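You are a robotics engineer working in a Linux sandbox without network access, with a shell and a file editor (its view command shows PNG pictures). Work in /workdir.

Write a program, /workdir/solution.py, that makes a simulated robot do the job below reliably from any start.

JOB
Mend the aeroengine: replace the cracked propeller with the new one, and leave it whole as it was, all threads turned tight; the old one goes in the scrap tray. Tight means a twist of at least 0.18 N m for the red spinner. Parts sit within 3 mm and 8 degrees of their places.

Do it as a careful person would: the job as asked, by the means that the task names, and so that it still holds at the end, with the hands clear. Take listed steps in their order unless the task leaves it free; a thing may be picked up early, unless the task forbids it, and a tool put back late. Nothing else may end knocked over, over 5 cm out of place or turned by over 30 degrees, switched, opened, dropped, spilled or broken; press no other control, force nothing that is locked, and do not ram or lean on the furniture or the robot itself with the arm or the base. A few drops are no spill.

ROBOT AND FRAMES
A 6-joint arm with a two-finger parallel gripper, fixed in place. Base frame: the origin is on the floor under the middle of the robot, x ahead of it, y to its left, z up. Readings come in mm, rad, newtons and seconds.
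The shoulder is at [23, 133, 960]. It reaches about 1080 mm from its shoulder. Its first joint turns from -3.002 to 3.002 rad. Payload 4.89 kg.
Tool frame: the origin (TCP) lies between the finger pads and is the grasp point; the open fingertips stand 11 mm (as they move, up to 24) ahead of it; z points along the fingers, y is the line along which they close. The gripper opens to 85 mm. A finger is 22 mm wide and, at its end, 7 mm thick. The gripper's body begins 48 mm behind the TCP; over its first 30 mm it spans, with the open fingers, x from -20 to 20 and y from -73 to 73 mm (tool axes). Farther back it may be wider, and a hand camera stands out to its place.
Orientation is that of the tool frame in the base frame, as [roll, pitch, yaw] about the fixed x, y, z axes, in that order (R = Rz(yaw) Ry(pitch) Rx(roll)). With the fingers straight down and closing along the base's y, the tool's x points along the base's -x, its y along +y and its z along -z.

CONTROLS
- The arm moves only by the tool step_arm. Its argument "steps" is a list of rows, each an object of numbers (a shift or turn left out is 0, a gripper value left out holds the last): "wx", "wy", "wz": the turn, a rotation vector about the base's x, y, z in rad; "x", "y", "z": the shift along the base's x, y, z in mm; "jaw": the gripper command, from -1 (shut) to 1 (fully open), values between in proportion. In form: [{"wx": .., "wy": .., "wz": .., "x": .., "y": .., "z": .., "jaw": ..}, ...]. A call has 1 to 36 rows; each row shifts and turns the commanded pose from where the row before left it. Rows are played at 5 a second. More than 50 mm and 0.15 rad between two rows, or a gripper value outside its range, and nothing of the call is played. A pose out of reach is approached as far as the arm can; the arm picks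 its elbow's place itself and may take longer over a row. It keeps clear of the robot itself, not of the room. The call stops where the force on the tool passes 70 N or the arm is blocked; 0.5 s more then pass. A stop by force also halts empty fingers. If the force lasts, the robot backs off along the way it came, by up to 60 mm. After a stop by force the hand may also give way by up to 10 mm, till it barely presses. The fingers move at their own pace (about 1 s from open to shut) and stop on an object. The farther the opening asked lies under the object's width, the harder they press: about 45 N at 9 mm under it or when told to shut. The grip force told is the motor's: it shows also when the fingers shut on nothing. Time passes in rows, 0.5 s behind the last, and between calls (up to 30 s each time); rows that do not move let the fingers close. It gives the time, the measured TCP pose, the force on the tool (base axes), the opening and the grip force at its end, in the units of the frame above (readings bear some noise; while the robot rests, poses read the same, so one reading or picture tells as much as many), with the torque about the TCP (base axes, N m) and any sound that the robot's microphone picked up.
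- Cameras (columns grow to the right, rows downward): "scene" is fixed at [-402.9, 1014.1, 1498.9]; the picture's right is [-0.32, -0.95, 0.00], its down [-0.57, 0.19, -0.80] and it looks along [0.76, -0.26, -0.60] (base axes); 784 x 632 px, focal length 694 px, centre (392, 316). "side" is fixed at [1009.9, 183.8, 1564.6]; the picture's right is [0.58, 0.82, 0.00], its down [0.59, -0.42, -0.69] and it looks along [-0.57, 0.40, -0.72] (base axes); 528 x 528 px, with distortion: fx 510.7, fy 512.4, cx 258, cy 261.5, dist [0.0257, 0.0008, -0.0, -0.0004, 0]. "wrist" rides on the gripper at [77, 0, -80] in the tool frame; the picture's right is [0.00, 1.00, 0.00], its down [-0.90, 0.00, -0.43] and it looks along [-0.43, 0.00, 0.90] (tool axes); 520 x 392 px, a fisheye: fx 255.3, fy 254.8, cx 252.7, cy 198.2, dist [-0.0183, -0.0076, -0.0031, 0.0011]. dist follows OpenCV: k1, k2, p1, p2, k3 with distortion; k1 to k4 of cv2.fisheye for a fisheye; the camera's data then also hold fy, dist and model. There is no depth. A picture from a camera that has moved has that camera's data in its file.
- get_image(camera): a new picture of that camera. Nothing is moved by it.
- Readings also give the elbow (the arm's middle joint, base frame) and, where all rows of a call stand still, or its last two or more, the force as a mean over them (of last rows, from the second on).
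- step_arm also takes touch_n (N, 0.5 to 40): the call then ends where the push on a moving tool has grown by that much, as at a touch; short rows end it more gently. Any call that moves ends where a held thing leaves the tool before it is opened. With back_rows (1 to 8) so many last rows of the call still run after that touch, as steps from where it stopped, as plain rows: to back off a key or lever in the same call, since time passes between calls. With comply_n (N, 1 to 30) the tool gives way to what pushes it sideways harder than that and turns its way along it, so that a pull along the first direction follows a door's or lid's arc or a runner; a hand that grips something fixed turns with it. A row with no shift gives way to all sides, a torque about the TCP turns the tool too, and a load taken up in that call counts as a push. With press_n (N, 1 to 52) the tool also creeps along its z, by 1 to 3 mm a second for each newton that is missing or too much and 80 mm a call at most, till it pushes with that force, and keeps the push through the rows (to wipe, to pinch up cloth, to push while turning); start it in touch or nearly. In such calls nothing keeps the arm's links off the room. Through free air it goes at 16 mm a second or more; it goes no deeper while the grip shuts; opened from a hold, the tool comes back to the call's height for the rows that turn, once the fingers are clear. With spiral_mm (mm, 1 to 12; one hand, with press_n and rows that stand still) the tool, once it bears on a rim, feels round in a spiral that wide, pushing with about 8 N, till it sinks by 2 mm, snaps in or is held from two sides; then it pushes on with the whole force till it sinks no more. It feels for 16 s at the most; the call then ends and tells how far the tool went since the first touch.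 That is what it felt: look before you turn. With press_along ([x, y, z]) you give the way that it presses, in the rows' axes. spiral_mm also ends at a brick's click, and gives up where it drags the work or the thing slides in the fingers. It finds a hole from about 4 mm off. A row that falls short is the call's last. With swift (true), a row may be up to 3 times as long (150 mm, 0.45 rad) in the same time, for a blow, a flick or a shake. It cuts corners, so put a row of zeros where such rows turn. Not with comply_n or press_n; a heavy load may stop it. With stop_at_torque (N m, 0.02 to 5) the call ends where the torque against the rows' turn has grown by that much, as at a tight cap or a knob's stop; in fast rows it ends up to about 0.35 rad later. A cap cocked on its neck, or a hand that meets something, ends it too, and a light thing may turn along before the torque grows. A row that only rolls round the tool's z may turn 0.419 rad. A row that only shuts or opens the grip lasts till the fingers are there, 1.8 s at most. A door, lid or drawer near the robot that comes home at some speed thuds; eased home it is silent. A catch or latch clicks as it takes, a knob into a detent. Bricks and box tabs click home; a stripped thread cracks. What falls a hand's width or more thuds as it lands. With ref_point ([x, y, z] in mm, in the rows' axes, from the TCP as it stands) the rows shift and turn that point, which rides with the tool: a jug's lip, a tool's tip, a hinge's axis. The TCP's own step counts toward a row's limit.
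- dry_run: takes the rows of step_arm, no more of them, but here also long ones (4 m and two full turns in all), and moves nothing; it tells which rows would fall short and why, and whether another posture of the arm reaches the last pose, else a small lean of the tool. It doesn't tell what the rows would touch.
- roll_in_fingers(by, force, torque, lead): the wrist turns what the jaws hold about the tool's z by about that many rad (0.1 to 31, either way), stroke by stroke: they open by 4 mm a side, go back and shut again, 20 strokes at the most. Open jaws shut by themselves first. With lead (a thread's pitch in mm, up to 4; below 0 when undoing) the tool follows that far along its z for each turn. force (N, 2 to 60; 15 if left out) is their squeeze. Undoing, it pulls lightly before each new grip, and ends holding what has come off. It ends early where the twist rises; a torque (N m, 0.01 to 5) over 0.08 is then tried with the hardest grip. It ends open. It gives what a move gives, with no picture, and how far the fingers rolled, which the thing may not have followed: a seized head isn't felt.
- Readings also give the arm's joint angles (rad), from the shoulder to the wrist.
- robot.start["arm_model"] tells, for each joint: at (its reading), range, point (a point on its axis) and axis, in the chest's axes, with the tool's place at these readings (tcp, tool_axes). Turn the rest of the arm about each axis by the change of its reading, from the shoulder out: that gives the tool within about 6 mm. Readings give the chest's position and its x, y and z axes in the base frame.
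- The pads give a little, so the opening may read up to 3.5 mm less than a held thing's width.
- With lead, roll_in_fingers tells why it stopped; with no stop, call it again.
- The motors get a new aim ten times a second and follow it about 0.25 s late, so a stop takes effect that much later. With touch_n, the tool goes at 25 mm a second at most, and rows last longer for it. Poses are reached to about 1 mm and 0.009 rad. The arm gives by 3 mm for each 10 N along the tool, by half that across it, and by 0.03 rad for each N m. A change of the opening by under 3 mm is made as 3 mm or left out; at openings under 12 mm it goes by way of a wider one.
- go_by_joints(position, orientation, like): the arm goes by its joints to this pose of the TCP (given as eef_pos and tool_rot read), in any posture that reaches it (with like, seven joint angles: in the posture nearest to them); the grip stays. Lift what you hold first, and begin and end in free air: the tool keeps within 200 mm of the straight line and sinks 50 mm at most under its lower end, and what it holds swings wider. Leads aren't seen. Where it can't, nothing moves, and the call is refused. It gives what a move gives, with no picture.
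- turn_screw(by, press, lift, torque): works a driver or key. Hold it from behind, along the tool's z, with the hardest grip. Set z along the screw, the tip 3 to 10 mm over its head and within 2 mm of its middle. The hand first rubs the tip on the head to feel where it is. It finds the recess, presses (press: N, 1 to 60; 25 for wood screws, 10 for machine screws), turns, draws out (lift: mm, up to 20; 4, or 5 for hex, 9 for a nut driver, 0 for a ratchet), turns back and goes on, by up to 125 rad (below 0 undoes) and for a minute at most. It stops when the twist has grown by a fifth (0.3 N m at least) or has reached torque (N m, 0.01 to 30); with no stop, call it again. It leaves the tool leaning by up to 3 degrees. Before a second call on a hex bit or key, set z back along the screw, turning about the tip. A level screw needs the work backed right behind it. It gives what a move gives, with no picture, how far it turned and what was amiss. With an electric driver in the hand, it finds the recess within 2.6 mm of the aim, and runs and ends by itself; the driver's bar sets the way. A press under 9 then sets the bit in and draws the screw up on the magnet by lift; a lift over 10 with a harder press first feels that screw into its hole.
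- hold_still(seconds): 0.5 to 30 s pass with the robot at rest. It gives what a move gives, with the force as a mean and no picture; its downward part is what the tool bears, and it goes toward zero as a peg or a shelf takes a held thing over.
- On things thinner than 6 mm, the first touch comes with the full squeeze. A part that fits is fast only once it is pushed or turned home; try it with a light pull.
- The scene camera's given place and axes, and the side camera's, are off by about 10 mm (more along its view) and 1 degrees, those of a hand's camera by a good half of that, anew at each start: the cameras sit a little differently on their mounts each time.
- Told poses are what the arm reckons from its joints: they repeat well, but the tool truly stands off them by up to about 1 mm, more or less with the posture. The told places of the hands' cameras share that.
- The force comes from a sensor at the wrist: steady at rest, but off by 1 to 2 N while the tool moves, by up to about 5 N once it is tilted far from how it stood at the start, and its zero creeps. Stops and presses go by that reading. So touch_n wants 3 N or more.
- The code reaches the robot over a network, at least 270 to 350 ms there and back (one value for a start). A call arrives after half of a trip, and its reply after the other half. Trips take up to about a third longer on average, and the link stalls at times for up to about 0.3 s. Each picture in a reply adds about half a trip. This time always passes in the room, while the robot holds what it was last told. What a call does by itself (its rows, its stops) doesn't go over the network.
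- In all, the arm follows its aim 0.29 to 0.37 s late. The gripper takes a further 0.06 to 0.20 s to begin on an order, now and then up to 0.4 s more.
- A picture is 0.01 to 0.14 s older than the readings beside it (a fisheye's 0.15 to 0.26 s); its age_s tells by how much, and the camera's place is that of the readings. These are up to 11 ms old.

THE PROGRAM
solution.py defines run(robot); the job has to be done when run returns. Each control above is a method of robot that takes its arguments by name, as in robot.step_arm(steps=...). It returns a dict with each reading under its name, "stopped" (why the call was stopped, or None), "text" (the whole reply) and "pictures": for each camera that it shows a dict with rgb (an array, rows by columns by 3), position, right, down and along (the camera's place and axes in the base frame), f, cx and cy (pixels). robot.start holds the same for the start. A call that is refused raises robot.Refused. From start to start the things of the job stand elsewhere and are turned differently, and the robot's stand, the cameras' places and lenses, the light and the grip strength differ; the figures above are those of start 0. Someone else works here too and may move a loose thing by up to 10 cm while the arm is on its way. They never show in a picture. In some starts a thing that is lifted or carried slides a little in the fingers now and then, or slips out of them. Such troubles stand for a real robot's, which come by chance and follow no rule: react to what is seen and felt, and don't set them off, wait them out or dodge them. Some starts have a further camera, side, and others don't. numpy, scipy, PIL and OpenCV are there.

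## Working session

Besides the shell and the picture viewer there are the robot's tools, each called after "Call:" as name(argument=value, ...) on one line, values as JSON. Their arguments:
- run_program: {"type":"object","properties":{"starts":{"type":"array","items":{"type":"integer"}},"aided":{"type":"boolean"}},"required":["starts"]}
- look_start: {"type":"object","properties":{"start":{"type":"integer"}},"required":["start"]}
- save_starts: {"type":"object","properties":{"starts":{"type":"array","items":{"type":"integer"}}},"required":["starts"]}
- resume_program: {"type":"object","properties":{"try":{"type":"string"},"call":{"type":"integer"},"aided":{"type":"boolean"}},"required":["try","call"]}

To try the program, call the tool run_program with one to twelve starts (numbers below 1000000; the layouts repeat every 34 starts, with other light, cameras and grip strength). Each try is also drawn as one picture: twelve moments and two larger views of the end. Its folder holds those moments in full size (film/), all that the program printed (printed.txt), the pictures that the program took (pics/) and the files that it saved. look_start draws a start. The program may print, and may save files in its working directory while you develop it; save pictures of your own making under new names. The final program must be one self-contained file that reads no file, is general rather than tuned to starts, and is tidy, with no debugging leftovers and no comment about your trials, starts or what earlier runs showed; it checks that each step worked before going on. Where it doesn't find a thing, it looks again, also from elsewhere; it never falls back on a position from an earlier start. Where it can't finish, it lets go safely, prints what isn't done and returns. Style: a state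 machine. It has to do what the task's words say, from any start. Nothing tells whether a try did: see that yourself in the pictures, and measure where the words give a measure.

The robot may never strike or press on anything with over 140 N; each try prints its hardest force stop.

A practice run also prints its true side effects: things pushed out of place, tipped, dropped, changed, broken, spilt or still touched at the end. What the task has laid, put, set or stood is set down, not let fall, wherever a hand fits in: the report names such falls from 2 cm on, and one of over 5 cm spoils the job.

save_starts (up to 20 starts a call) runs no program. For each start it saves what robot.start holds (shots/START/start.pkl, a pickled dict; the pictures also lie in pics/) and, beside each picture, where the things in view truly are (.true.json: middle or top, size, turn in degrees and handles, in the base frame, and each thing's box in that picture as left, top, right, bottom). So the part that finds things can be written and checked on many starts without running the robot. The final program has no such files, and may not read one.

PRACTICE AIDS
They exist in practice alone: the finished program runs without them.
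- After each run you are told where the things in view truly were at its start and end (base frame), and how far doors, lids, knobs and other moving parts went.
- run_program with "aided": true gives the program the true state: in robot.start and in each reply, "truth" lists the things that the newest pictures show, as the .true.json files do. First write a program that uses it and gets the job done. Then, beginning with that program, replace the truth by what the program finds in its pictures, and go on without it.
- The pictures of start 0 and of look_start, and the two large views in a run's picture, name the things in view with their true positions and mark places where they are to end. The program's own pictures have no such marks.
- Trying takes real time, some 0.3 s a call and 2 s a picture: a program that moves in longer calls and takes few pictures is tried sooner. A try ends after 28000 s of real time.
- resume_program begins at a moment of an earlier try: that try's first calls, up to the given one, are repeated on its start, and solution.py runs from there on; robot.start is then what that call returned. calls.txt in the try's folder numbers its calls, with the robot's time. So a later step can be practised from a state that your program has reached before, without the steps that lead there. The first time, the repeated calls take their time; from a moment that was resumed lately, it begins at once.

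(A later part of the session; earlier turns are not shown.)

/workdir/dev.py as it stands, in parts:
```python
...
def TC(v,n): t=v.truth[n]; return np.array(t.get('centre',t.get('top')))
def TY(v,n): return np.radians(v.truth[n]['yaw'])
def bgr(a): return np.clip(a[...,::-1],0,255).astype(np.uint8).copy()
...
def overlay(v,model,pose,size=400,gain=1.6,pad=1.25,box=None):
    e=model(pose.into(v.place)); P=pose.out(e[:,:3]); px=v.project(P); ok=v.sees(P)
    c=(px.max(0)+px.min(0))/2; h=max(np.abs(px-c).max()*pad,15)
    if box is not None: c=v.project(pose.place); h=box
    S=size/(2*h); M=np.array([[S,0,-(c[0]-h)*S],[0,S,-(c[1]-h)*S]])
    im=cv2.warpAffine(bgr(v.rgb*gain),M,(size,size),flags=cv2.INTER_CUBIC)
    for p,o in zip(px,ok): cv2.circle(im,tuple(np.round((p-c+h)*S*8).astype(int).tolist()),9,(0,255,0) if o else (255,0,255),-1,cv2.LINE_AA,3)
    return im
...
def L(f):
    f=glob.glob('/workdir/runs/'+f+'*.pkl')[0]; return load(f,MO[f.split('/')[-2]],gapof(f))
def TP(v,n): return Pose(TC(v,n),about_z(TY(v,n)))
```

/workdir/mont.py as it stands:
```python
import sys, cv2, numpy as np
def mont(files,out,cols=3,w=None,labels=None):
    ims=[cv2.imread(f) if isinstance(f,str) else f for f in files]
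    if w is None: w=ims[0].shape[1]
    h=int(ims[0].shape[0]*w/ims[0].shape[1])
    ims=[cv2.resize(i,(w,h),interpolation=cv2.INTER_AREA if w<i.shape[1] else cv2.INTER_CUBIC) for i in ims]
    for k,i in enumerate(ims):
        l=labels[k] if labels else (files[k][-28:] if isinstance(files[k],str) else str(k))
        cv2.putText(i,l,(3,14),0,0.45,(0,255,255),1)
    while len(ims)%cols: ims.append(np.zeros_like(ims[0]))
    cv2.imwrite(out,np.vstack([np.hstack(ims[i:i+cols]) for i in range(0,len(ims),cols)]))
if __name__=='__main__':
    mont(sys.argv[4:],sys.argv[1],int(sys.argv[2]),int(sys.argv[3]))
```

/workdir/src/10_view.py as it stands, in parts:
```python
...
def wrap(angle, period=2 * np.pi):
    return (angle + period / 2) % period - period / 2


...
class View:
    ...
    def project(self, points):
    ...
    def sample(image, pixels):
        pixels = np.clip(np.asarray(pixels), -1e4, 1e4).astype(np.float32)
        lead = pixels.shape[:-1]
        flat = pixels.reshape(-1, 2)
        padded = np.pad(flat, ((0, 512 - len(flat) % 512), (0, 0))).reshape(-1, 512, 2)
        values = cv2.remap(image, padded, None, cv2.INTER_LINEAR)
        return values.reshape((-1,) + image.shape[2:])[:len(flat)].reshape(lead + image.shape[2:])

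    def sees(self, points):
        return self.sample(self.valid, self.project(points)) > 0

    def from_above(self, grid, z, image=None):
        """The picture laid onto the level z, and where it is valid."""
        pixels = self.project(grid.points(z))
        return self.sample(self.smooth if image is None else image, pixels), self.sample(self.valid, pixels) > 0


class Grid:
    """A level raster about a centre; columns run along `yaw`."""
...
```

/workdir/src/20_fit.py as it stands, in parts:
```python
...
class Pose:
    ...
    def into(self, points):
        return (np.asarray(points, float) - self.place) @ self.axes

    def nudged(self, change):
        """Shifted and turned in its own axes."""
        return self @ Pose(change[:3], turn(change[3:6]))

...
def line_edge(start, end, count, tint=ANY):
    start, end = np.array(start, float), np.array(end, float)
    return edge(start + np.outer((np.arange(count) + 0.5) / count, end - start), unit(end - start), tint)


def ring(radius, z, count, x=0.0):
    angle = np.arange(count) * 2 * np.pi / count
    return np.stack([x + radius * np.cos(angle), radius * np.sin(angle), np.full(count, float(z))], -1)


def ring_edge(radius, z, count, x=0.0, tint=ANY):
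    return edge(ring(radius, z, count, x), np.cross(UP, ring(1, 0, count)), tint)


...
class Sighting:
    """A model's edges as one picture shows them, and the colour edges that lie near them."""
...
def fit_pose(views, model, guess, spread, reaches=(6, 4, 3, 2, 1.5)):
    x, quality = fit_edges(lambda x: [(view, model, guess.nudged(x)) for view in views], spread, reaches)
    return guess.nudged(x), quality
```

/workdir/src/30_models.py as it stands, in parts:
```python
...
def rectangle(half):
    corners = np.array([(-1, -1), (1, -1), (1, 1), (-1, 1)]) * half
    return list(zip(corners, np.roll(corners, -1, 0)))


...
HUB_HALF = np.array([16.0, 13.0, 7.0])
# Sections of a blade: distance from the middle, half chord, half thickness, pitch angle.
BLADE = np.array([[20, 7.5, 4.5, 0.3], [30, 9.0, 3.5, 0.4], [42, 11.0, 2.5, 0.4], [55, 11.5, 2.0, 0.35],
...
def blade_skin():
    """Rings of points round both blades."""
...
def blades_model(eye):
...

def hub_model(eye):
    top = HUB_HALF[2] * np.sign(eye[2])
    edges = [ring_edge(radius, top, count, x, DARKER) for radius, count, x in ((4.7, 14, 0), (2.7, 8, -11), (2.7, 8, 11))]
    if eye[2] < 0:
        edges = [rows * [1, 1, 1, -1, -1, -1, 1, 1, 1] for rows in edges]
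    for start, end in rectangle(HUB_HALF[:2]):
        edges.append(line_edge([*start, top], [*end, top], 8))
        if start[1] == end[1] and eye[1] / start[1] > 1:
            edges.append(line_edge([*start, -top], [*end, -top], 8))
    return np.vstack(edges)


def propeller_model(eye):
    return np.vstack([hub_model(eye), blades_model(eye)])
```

View /workdir/v/a.png

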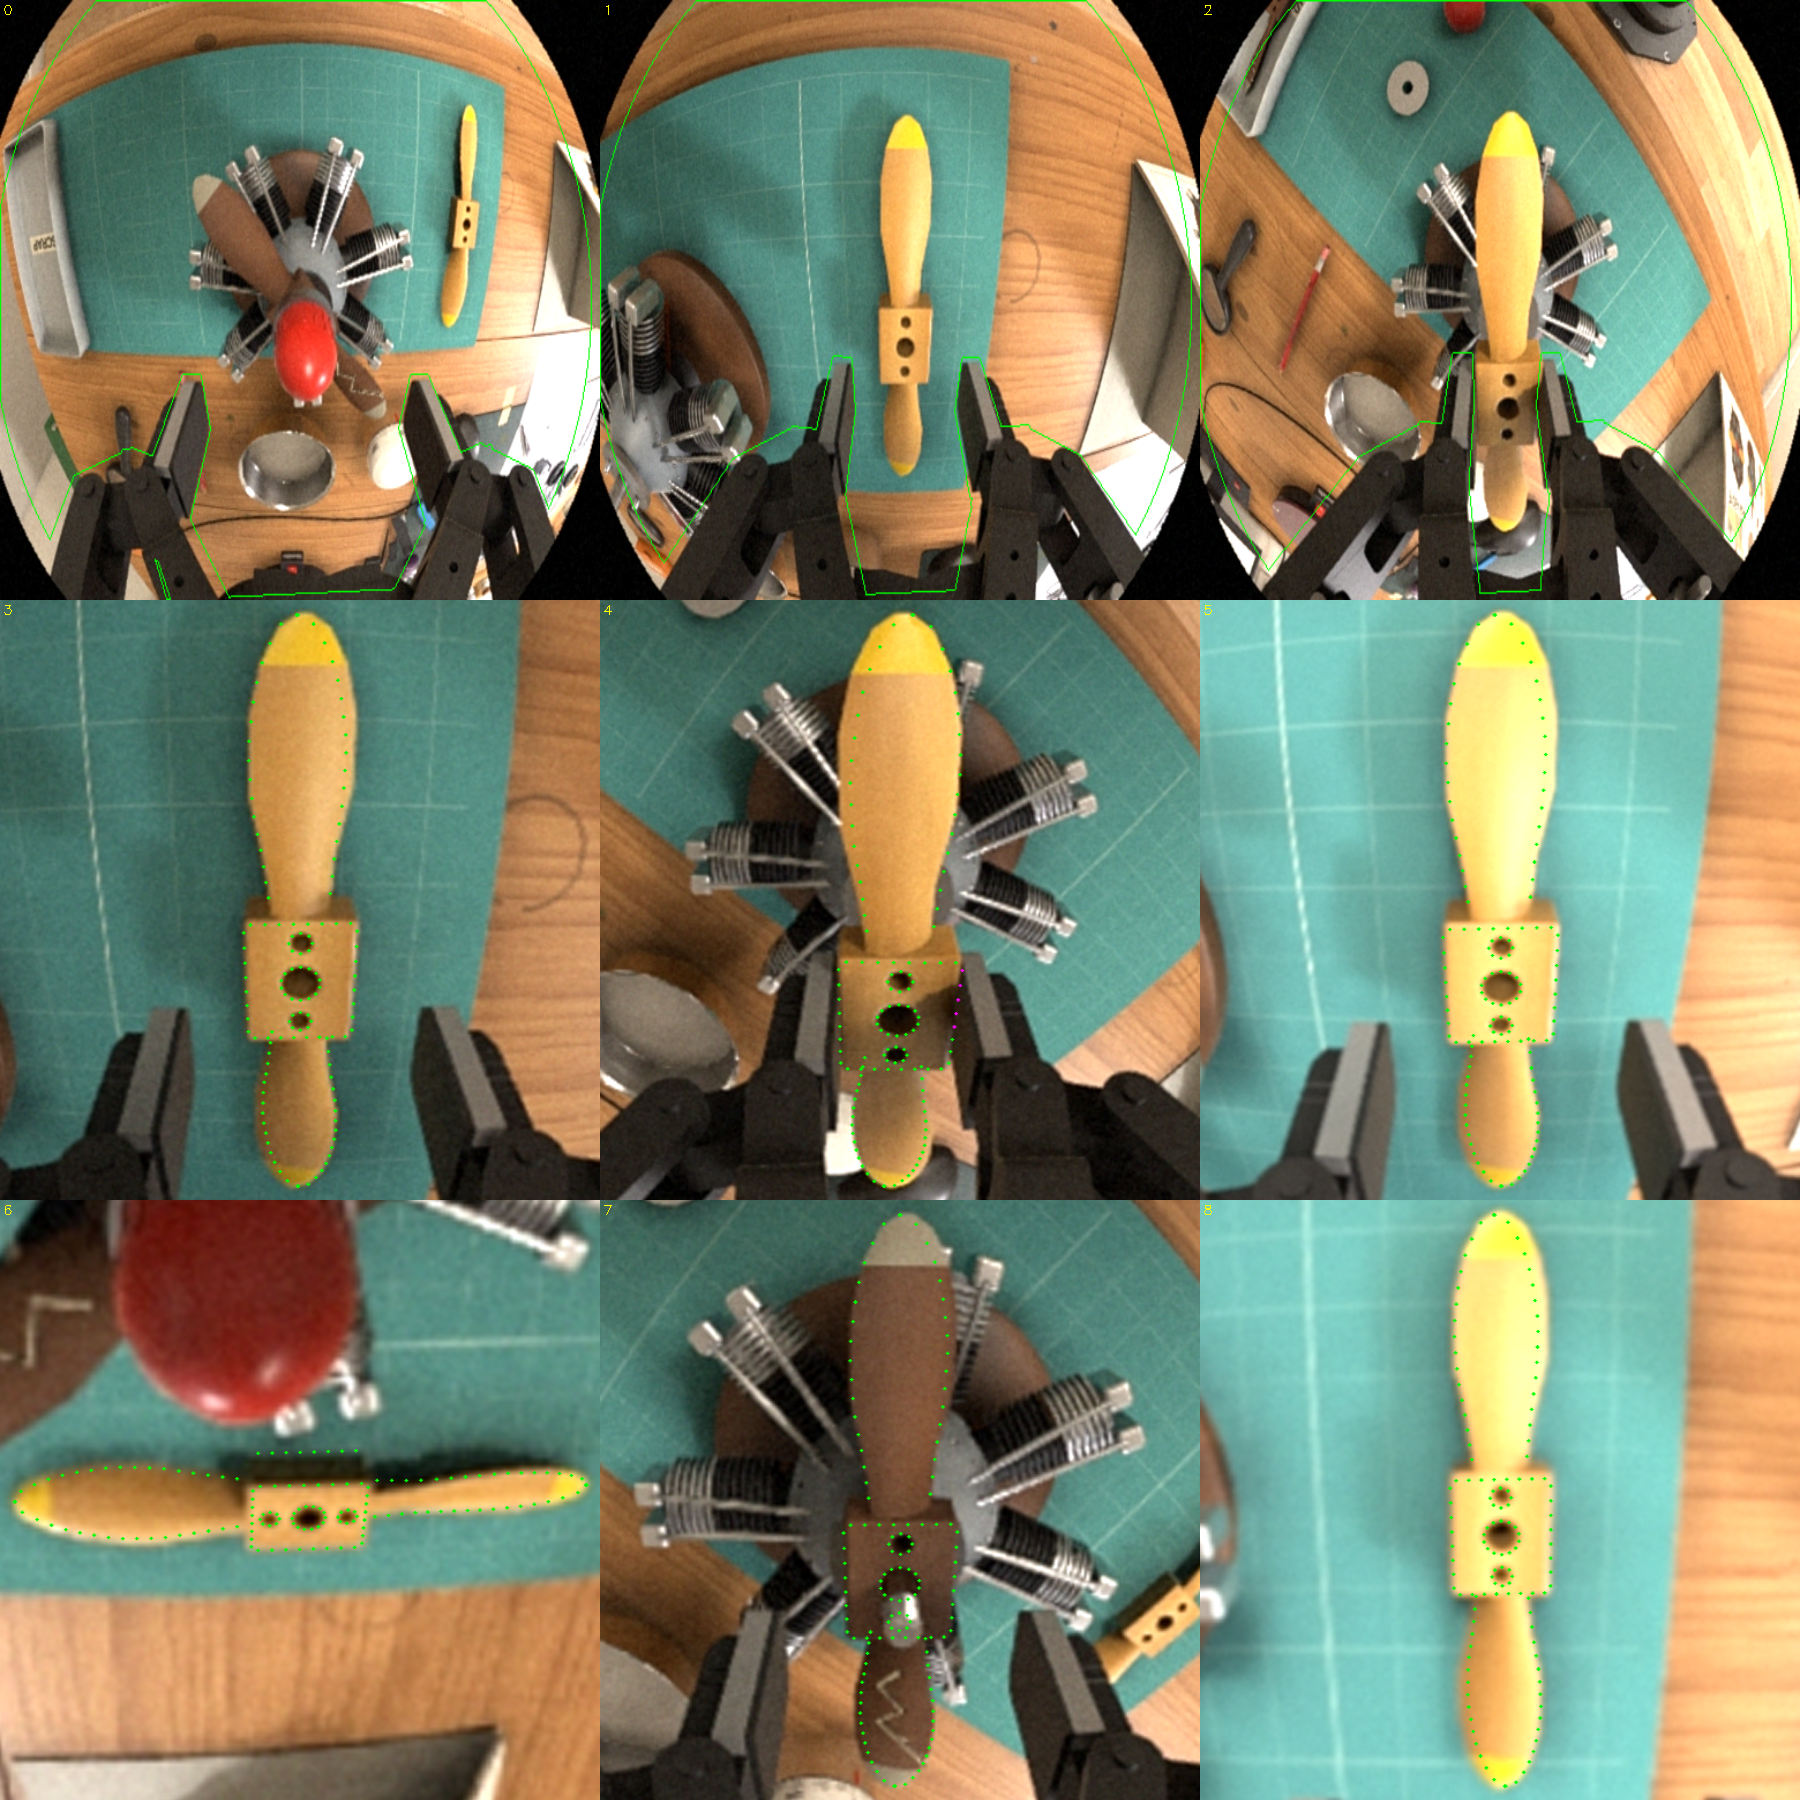

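```bash
cd /workdir && cat > t6.py <<'E'
import dev
from dev import *
import warnings
groups=[['011_start5/27'],['011_start5/30'],['011_start7/27'],['011_start7/26'],['011_start5/26'],['011_start7/30'],['011_start21/26'],['011_start21/27']]
groups+=[[f'011_start{s}/0{k}' for k in range(5)] for s in (5,7,1,17,21)]
groups+=[[f'009_start{s}/0{k}' for k in range(3)] for s in (31,26,8,2,11,15,22,30)]
G=[[L(f) for f in g] for g in groups]
poses=[TP(g[0],'new propeller') for g in G]
def setshape(s):
    dev.BLADE[:,1:]=s.reshape(-1,3); dev.BLADE_SKIN=dev.blade_skin()
s=BLADE[:,1:].ravel().copy(); s[0::3]+=[.3,.8,1.5,1.5,1.5,1.2,.8]; setshape(s)
for it in range(6):
    qs=[]
    for k,g in enumerate(G):
        poses[k],q=fit_pose(g,propeller_model,poses[k],[3,3,1,.01,.01,.05],(4,3,2,1.5)); qs.append(q)
    print(np.mean(qs))
    obs=[]
    for g,p in zip(G,poses):
        for v in g:
            eye=p.into(v.place); ok=v.sees(p.out(dev.blades_model(eye)[:,:3]))
            if ok.sum()<10: continue
            obs.append((v,p,eye,ok,Sighting(v,dev.blades_model,p,3 if it<3 else 2)))
    s0=s.copy()
    def res(s):
        setshape(s)
        r=[((v.project(p.out(dev.blades_model(eye)[ok,:3]))*k.normals).sum(1)-k.targets)*k.weights for v,p,eye,ok,k in obs]
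        S=s.reshape(-1,3)
        return np.concatenate(r+[(s-s0)*np.tile([.3,.5,3],7),np.diff(S[:,2],2)*5,np.diff(S[:,1],2)*1])
    s=least_squares(res,s,loss='cauchy',f_scale=.5,max_nfev=6,diff_step=3e-2).x; setshape(s)
print(dev.BLADE.round(2).tolist()); print(np.array(qs))
print(np.array([np.r_[p.place-TC(g[0],'new propeller'),np.degrees(wrap(p.yaw-TY(g[0],'new propeller')))] for g,p in zip(G,poses)]))
mont([overlay(G[k][j],propeller_model,poses[k],600,pad=1.05,gain=1.3) for k,j in((0,0),(1,0),(8,3),(13,2),(14,1),(15,2))],'v/a.png',3)
E
time python3 t6.py
```

```text
0.8818623729414166
0.9029613725179421
0.902413512000808
0.9007451407429725
0.8977195526110504
0.899526804269995
[[20.0, 8.81, 4.03, 0.67], [30.0, 9.95, 2.95, 0.55], [42.0, 12.4, 2.42, 0.43], [55.0, 12.75, 2.08, 0.35], [68.0, 11.14, 1.87, 0.27], [76.0, 8.65, 1.79, 0.25], [82.0, 4.25, 1.83, 0.22]]
[0.9  0.8  0.87 0.84 0.95 0.77 0.95 0.93 0.93 0.82 0.95 0.91 0.94 0.89 0.95 0.95 0.93 0.88 0.89 0.92 0.92]
[[-0.43  0.81  0.31  0.09]
 [-0.49  0.32  1.01  0.47]
 [-0.68 -1.16  1.04  0.09]
 [-0.35 -1.02  1.2   0.1 ]
 [-0.08  0.84  0.85  0.17]
 [ 0.78 -1.33  0.4   0.16]
 [ 0.42 -1.03  0.54  0.31]
 [ 0.39 -0.44  0.11  0.19]
 [-0.54  0.33  0.43  0.48]
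 [-0.28 -0.53  1.29  0.35]
 [ 0.58  1.88  0.11 -0.07]
 [-1.38  1.16  0.45 -0.21]
 [ 0.07 -1.08  0.33  0.51]
 [ 0.68 -1.54  2.59  0.42]
 [ 0.51 -0.46  0.77  0.05]
 [ 1.28  0.15  1.29 -0.27]
 [-0.51 -0.58  2.29 -0.12]
 [ 0.38  0.78  0.4  -0.07]
 [ 1.02  0.96  1.8   0.3 ]
 [-1.28  1.19  0.91  0.19]
 [ 1.15  1.04  0.29  0.7 ]]
real	0m10.823s
user	0m12.804s
sys	0m0.480s
```

View /workdir/v/a.png

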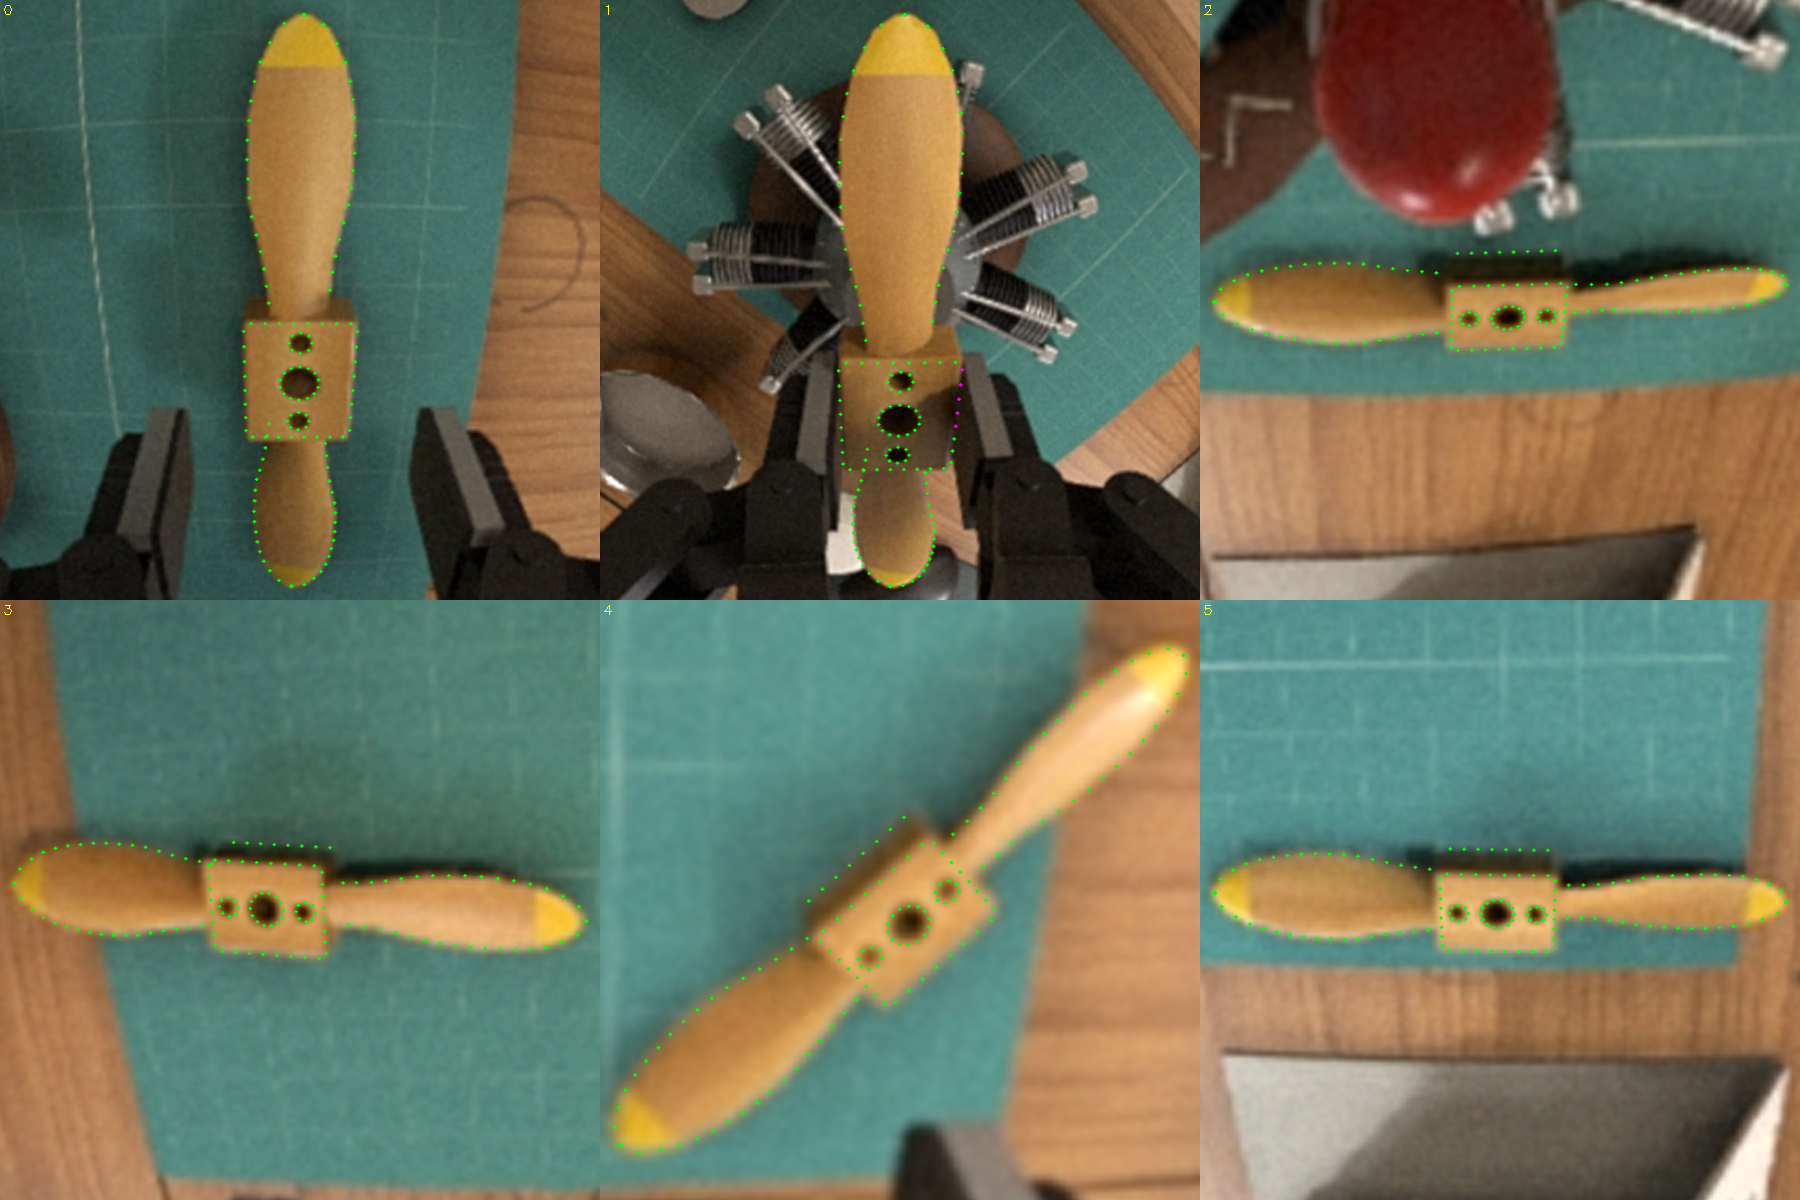

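```bash
cd /workdir && python3 - <<'E'
import re
s=open('src/30_models.py').read()
s=re.sub(r"BLADE = np.array\(.*?\]\]\)","BLADE = np.array([[20, 8.8, 4.0, 0.67], [30, 10.0, 3.0, 0.55], [42, 12.3, 2.4, 0.43], [55, 12.7, 2.0, 0.35],\n                  [68, 11.1, 1.8, 0.27], [76, 8.6, 1.7, 0.25], [82, 4.2, 1.6, 0.22]])",s,flags=re.S)
a=s.index("def hub_model"); b=s.index("def propeller_model")
s=s[:a]+'''def hub_model(eye):
    top = HUB_HALF[2]
    edges = []
    if eye[2] > 0.25 * np.linalg.norm(eye):
        edges = [ring_edge(radius, top, count, x, DARKER) for radius, count, x in HUB_HOLES]
    for start, end in rectangle(HUB_HALF[:2]):
        edges.append(line_edge([*start, top], [*end, top], 8))
        if start[1] == end[1] and eye[1] / start[1] > 1:
            edges.append(line_edge([*start, -top], [*end, -top], 8))
    return np.vstack(edges)


'''+s[b:]
s=s.replace("# Sections of a blade","HUB_HOLES = ((4.7, 14, 0), (2.7, 8, -11), (2.7, 8, 11))\n# Sections of a blade")
s+='''

PLATE_RADIUS, PLATE_HALF = 16.8, 4.5


def plate_model(eye):
    return np.vstack([ring_edge(PLATE_RADIUS, PLATE_HALF, 36), ring_edge(4.7, PLATE_HALF, 14)])
'''
open('src/30_models.py','w').write(s)
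E
cat > t7.py <<'E'
from dev import *
def ch(v,P):
    P=P[v.sees(P)]
    if not len(P): return np.full(3,np.nan)
    c=v.sample(v.smooth,v.project(P))+4; return np.r_[np.median(np.log(c[:,[0,2]]/c[:,1:2]),0),np.median(c[:,1])]
tip=np.array([[s*x,y,0] for s in(-1,1) for x in(74,78) for y in(-2,2)]); body=np.array([[s*x,y,0] for s in(-1,1) for x in(30,40,50,60) for y in(-3,3)])
for f in [f'011_start{s}/00' for s in (5,7,1,17,21,3)]+[f'009_start{s}/01' for s in (31,26,8,2,11,15,22,30)]:
    v=L(f); p,q=fit_pose([v],propeller_model,TP(v,'new propeller'),[3,3,1,.01,.01,.05]); o,q2=fit_pose([v],blades_model,TP(v,'cracked propeller'),[1,1,1,.01,.01,.02])
    print(f,'%.2f %.2f'%(q,q2),'tip',ch(v,p.out(tip)),'body',ch(v,p.out(body)),'otip',ch(v,o.out(tip)),'obody',ch(v,o.out(body)),'sp',ch(v,TP(v,'red spinner').out(ring(8,0,12))))
ims=[]
for f in [f'011_start{s}/{k}' for s in (5,7,1,17,21,3) for k in (17,25,33,34,37,12)]:
    try: v=L(f)
    except IndexError: continue
    p,q=fit_pose([v],plate_model,TP(v,'hub plate'),[3,3,1,.01,.01,0]); print(f,'%.2f'%q,p.place-TC(v,'hub plate'),ch(v,p.out(ring(11,4.5,12))),[Sighting(v,lambda e:plate_model(e)[k],p,2).offsets.mean().round(2).item() for k in(slice(0,36),slice(36,99))]); ims.append(overlay(v,plate_model,p,250,pad=1.6))
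mont(ims,'v/a.png',7)
E
python3 t7.py 2>&1 | grep -v -i warn
```

```text
011_start5/00 0.96 0.84 tip [  0.23  -1.   114.64] body [ 0.31 -0.6  89.65] otip [ 0.13 -0.22 75.49] obody [ 0.41 -0.32 45.94] sp [ 1.31 -0.3  28.24]
011_start7/00 0.92 0.87 tip [  0.2   -0.87 177.73] body [  0.25  -0.46 147.75] otip [  0.12  -0.18 129.41] obody [ 0.34 -0.27 73.59] sp [ 1.18 -0.22 51.12]
011_start1/00 0.95 0.88 tip [  0.27  -0.83 133.2 ] body [  0.33  -0.49 115.97] otip [ 0.17 -0.21 81.54] obody [ 0.42 -0.35 47.71] sp [ 1.32 -0.28 40.59]
011_start17/00 0.93 0.80 tip [  0.26  -1.03 169.36] body [  0.33  -0.61 132.42] otip [  0.16  -0.21 111.58] obody [ 0.4  -0.33 64.88] sp [ 1.26 -0.26 50.82]
011_start21/00 0.97 0.94 tip [  0.21  -1.05 148.5 ] body [  0.31  -0.62 117.37] otip [  0.11  -0.2  110.98] obody [ 0.36 -0.31 64.65] sp [ 1.25 -0.27 47.28]
011_start3/00 0.95 0.87 tip [  0.27  -1.08 145.65] body [  0.34  -0.58 114.19] otip [ 0.14 -0.22 97.38] obody [ 0.41 -0.37 53.79] sp [ 1.26 -0.26 45.14]
009_start31/01 0.89 0.77 tip [  0.26  -1.01 133.47] body [  0.33  -0.59 110.12] otip [ 0.15 -0.23 91.76] obody [ 0.44 -0.38 50.87] sp [ 1.11 -0.18 51.22]
009_start26/01 0.94 0.87 tip [  0.21  -0.89 156.47] body [  0.29  -0.53 121.05] otip [  0.11  -0.19 103.91] obody [ 0.37 -0.32 60.01] sp [ 1.09 -0.17 54.82]
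009_start8/01 0.94 0.84 tip [  0.2   -1.06 159.03] body [  0.27  -0.55 125.52] otip [  0.07  -0.14 116.62] obody [ 0.33 -0.27 63.55] sp [ 0.07 -0.04 44.08]
009_start2/01 0.92 0.72 tip [  0.26  -1.11 142.24] body [  0.34  -0.61 113.7 ] otip [ 0.15 -0.18 93.54] obody [ 0.46 -0.17 61.54] sp [ 1.08 -0.12 54.62]
009_start11/01 0.94 0.78 tip [  0.29  -1.07 136.68] body [  0.36  -0.6  106.51] otip [ 0.16 -0.18 90.95] obody [ 0.42 -0.34 51.89] sp [ 1.09 -0.16 55.5 ]
009_start15/01 0.85 0.88 tip [  0.27  -1.03 123.53] body [ 0.35 -0.59 93.87] otip [ 0.22 -0.21 52.98] obody [ 0.42 -0.29 38.39] sp [ 1.09 -0.12 40.34]
009_start22/01 0.94 0.89 tip [  0.27  -1.13 139.56] body [  0.34  -0.58 117.77] otip [ 0.17 -0.2  86.73] obody [ 0.43 -0.35 50.75] sp [ 1.24 -0.2  40.98]
009_start30/01 0.93 0.94 tip [  0.26  -1.2  129.12] body [  0.34  -0.65 102.87] otip [ 0.14 -0.22 88.8 ] obody [ 0.39 -0.35 51.7 ] sp [ 1.24 -0.26 43.29]
011_start5/17 0.76 [0.23 0.79 0.32] [ 0.09 -0.14 72.07] [0.53, -0.69]
011_start5/25 0.92 [1.07 1.56 0.22] [ 0.1  -0.14 77.6 ] [0.38, -0.72]
011_start5/33 0.94 [0.41 1.1  0.19] [ 0.1  -0.14 71.07] [0.33, -0.69]
011_start5/34 0.88 [0.1  1.01 0.4 ] [ 0.09 -0.14 79.48] [0.51, -0.76]
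011_start5/37 0.85 [0.52 0.71 0.2 ] [ 0.08 -0.12 75.88] [0.4, -0.58]
011_start5/12 0.63 [0.69 0.84 0.33] [ 0.08 -0.1  80.12] [0.61, 0.04]
011_start7/17 0.76 [-0.21 -0.74  0.19] [  0.07  -0.09 123.97] [0.52, -0.79]
011_start7/25 0.80 [0.82 0.35 0.16] [  0.07  -0.08 132.43] [0.4, -1.06]
011_start7/33 0.88 [ 0.34 -0.46  0.16] [  0.08  -0.09 110.98] [0.31, -0.98]
011_start7/34 0.62 [ 0.01 -0.84  0.16] [  0.07  -0.09 112.99] [0.55, -0.94]
011_start7/37 0.92 [0.41 0.   0.12] [  0.07  -0.1  120.61] [0.29, -0.79]
011_start7/12 0.54 [ 0.64 -1.07  0.2 ] [  0.06  -0.07 123.06] [0.72, 0.23]
011_start1/17 0.70 [0.46 0.91 0.25] [ 0.11 -0.1  92.94] [0.58, -0.78]
011_start1/25 0.71 [0.76 2.78 0.33] [  0.05   0.   150.87] [0.15, 0.16]
011_start1/33 0.96 [0.75 1.11 0.18] [ 0.12 -0.12 86.18] [0.31, -0.74]
011_start1/34 0.84 [0.38 1.02 0.3 ] [ 0.11 -0.1  89.01] [0.51, -0.71]
011_start1/37 0.90 [-0.07  1.36  0.21] [  0.08  -0.05 102.93] [0.33, -0.81]
011_start1/12 0.66 [0.87 0.65 0.29] [ 0.12 -0.11 80.95] [0.65, -0.04]
011_start17/17 0.96 [-1.83  0.03  0.31] [  0.08  -0.08 112.94] [0.52, -0.56]
011_start17/25 0.98 [-1.81  0.68  0.18] [  0.08  -0.07 153.05] [0.27, -0.51]
011_start17/33 1.00 [-1.64  0.14  0.12] [  0.09  -0.09 115.53] [0.24, -0.61]
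011_start17/34 1.00 [-2.14 -0.16  0.39] [  0.08  -0.07 106.12] [0.42, -0.55]
011_start17/37 0.96 [-1.82  0.42  0.24] [  0.04  -0.01 144.17] [0.33, -0.57]
011_start17/12 0.84 [-1.4   0.03  0.5 ] [  0.09  -0.1  106.95] [0.55, -0.12]
011_start21/17 1.00 [ 0.17 -0.65  0.3 ] [  0.06  -0.1  114.79] [0.49, -0.58]
011_start21/25 1.00 [ 0.98 -0.43  0.27] [  0.07  -0.11 112.83] [0.28, -0.61]
011_start21/12 0.68 [ 0.34 -0.71  0.25] [ 0.06 -0.08 95.45] [0.51, 0.17]
011_start3/17 0.56 [-0.29 -0.51  0.18] [ 0.1  -0.1  91.93] [0.78, -0.35]
011_start3/25 0.71 [ 0.52  0.19 -0.02] [  0.09  -0.12 134.3 ] [-0.16, 0.18]
011_start3/33 0.98 [ 1.07 -0.88  0.16] [ 0.09 -0.09 98.95] [0.24, -0.72]
011_start3/34 0.92 [ 0.47 -0.85  0.27] [  0.08  -0.08 106.14] [0.51, -0.69]
011_start3/37 1.00 [ 0.89 -0.41 -0.01] [  0.02   0.01 183.59] [0.15, -0.32]
011_start3/12 0.86 [ 0.77 -0.09  0.55] [ 0.11 -0.13 80.43] [0.52, 0.06]
```

View /workdir/v/a.png

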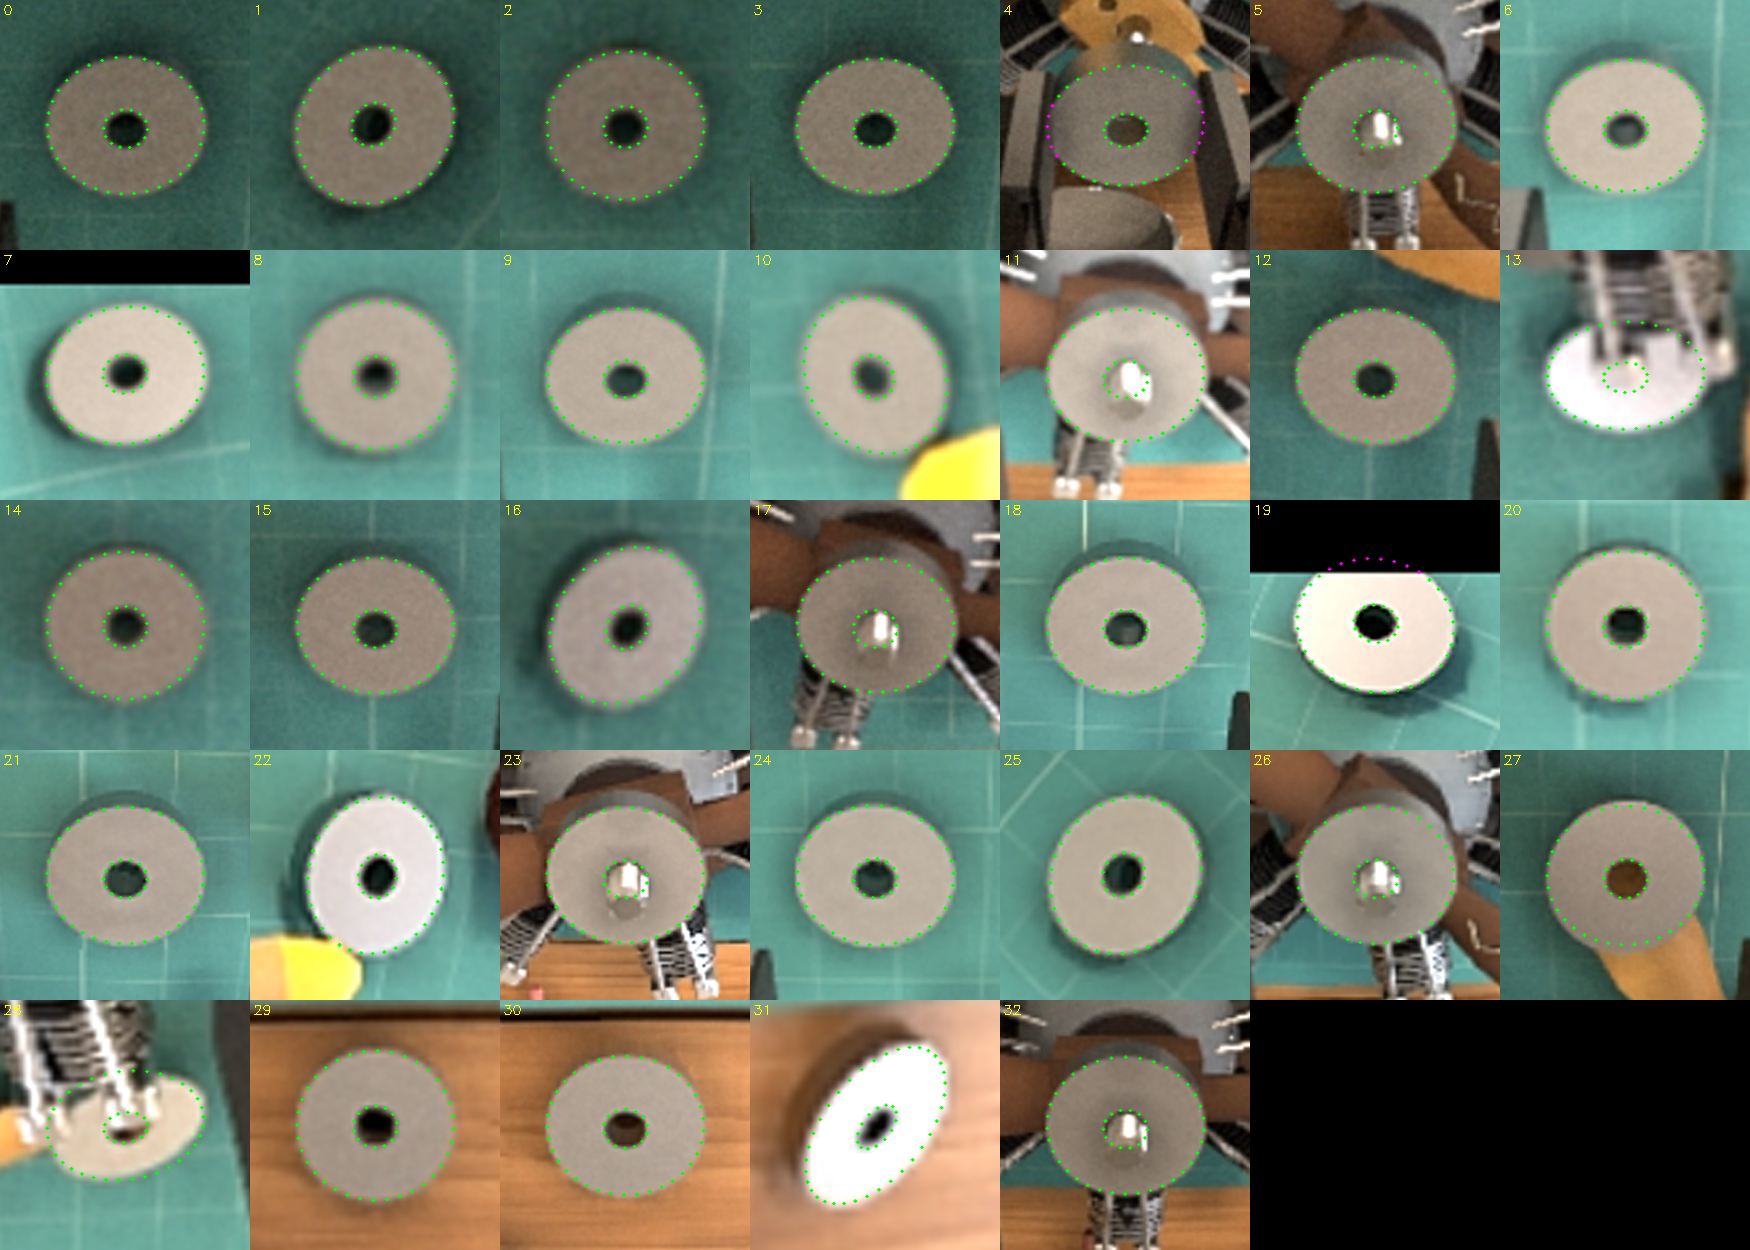

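```bash
cd /workdir && sed -i 's/PLATE_RADIUS, PLATE_HALF = 16.8, 4.5/PLATE_RADIUS, PLATE_HALF = 17.0, 4.5/; s/ring_edge(4.7, PLATE_HALF, 14)/ring_edge(4.3, PLATE_HALF, 14)/; s/HUB_HOLES = ((4.7, 14, 0), (2.7, 8, -11), (2.7, 8, 11))/HUB_HOLES = ((4.4, 14, 0), (2.4, 8, -11), (2.4, 8, 11))/' src/30_models.py; grep -h MOVED runs/011*/log.txt | cut -c1-150 | head -20; cat > t8.py <<'E'
from dev import *
ims=[]
def leaf(eye): return np.vstack([line_edge([0,0,-6],[0,193,-6],14),line_edge([-200,0,-6],[0,0,-6],10),line_edge([0,0,-6],[0,193,256],14),line_edge([0,193,-6],[-80,193,-6],5)])
for f in ['009_start31/01','009_start31/02','011_start21/26']:
    v=L(f); t=v.truth['aeroengine leaflet']; print(t); p=TP(v,'aeroengine leaflet'); p.place[2]=789; p=p.nudged(np.array([210,-96.5,0,0,0,0]))
    ims.append(overlay(v,leaf,p,600,box=170,gain=1.3))
for f,z in [('011_start5/25',850),('011_start5/25',800),('011_start21/01',850),('011_start5/25',877)]:
    v=L(f); g=Grid(TC(v,'red spinner' if '01' in f[-2:] else 'cracked propeller') if 0 else TC(L(f[:-2]+'01'),'red spinner'),100,1/3,TY(v,'model aeroengine')); im=bgr(v.from_above(g,z)[0]*1.6)
    for r in (17,30,60,80): cv2.circle(im,(300,300),r*3,(0,255,0),1)
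    ims.append(im[:600,:600])
for f in ['011_start5/00','011_start5/22']:
    v=L(f); g=Grid(TC(v,'scrap tray'),120,0.4,TY(v,'scrap tray')); im=bgr(v.from_above(g,813)[0]*1.6)
    cv2.rectangle(im,(300-112,300-256),(300+112,300+256),(0,255,0),1); ims.append(im[:600,:600])
mont(ims,'v/a.png',3)
E
python3 t8.py
```

```text
put t 195.1 MOVED model aeroengine [681. 402. 850.] [683. 398. 853.] -60.0 3
put t 195.1 MOVED cracked propeller [680. 401. 886.] [683. 395. 888.] -57.0 7
high t 200.5 MOVED model aeroengine [683. 398. 853.] [681. 401. 850.] -59.0 0
high t 200.5 MOVED cracked propeller [683. 395. 888.] [680. 400. 884.] -59.0 0
grip t 279.2 MOVED model aeroengine [681. 401. 850.] [663. 422. 869.] -61.0 23
grip t 279.2 MOVED new propeller [680. 400. 886.] [653. 433. 903.] 117.0 34
lift t 281.4 MOVED model aeroengine [663. 422. 869.] [683. 392. 850.] -62.0 0
lift t 281.4 MOVED new propeller [653. 433. 903.] [682. 392. 885.] 116.0 4
on t 300.2 MOVED model aeroengine [683. 392. 850.] [679. 391. 850.] -66.0 0
on t 300.2 MOVED new propeller [682. 391. 884.] [678. 390. 884.] 114.0 0
low t 188.2 MOVED model aeroengine [578. 537. 850.] [574. 539. 853.] -30.0 4
low t 188.2 MOVED cracked propeller [577. 536. 884.] [571. 539. 889.] -31.0 14
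put t 192.5 MOVED model aeroengine [574. 539. 853.] [580. 534. 853.] -26.0 4
put t 192.5 MOVED cracked propeller [571. 539. 889.] [581. 532. 888.] -24.0 7
high t 197.6 MOVED model aeroengine [580. 534. 853.] [576. 535. 850.] -26.0 0
high t 197.6 MOVED cracked propeller [581. 532. 888.] [575. 534. 884.] -25.0 0
above t 267.3 MOVED red spinner [423. 558. 807.] [424. 629. 807.] -32.0 0
grip t 271.6 MOVED model aeroengine [576. 535. 850.] [550. 554. 871.] -24.0 25
grip t 271.6 MOVED new propeller [575. 534. 886.] [537. 561. 903.] 153.0 37
lift t 273.9 MOVED model aeroengine [550. 554. 871.] [564. 544. 862.] -25.0 14
{'name': 'aeroengine leaflet', 'centre': [189.0, 1085.0, 913.0], 'size': [420.0, 193.0, 265.0], 'yaw': -43.0, 'tilt': 0, 'foot_top_z': [780.0, 1045.0]}
{'name': 'aeroengine leaflet', 'centre': [189.0, 1085.0, 913.0], 'size': [420.0, 193.0, 265.0], 'yaw': -43.0, 'tilt': 0, 'foot_top_z': [780.0, 1045.0]}
{'name': 'aeroengine leaflet', 'centre': [149.0, 947.0, 913.0], 'size': [420.0, 193.0, 265.0], 'yaw': -47.0, 'tilt': 0, 'foot_top_z': [780.0, 1045.0]}
```

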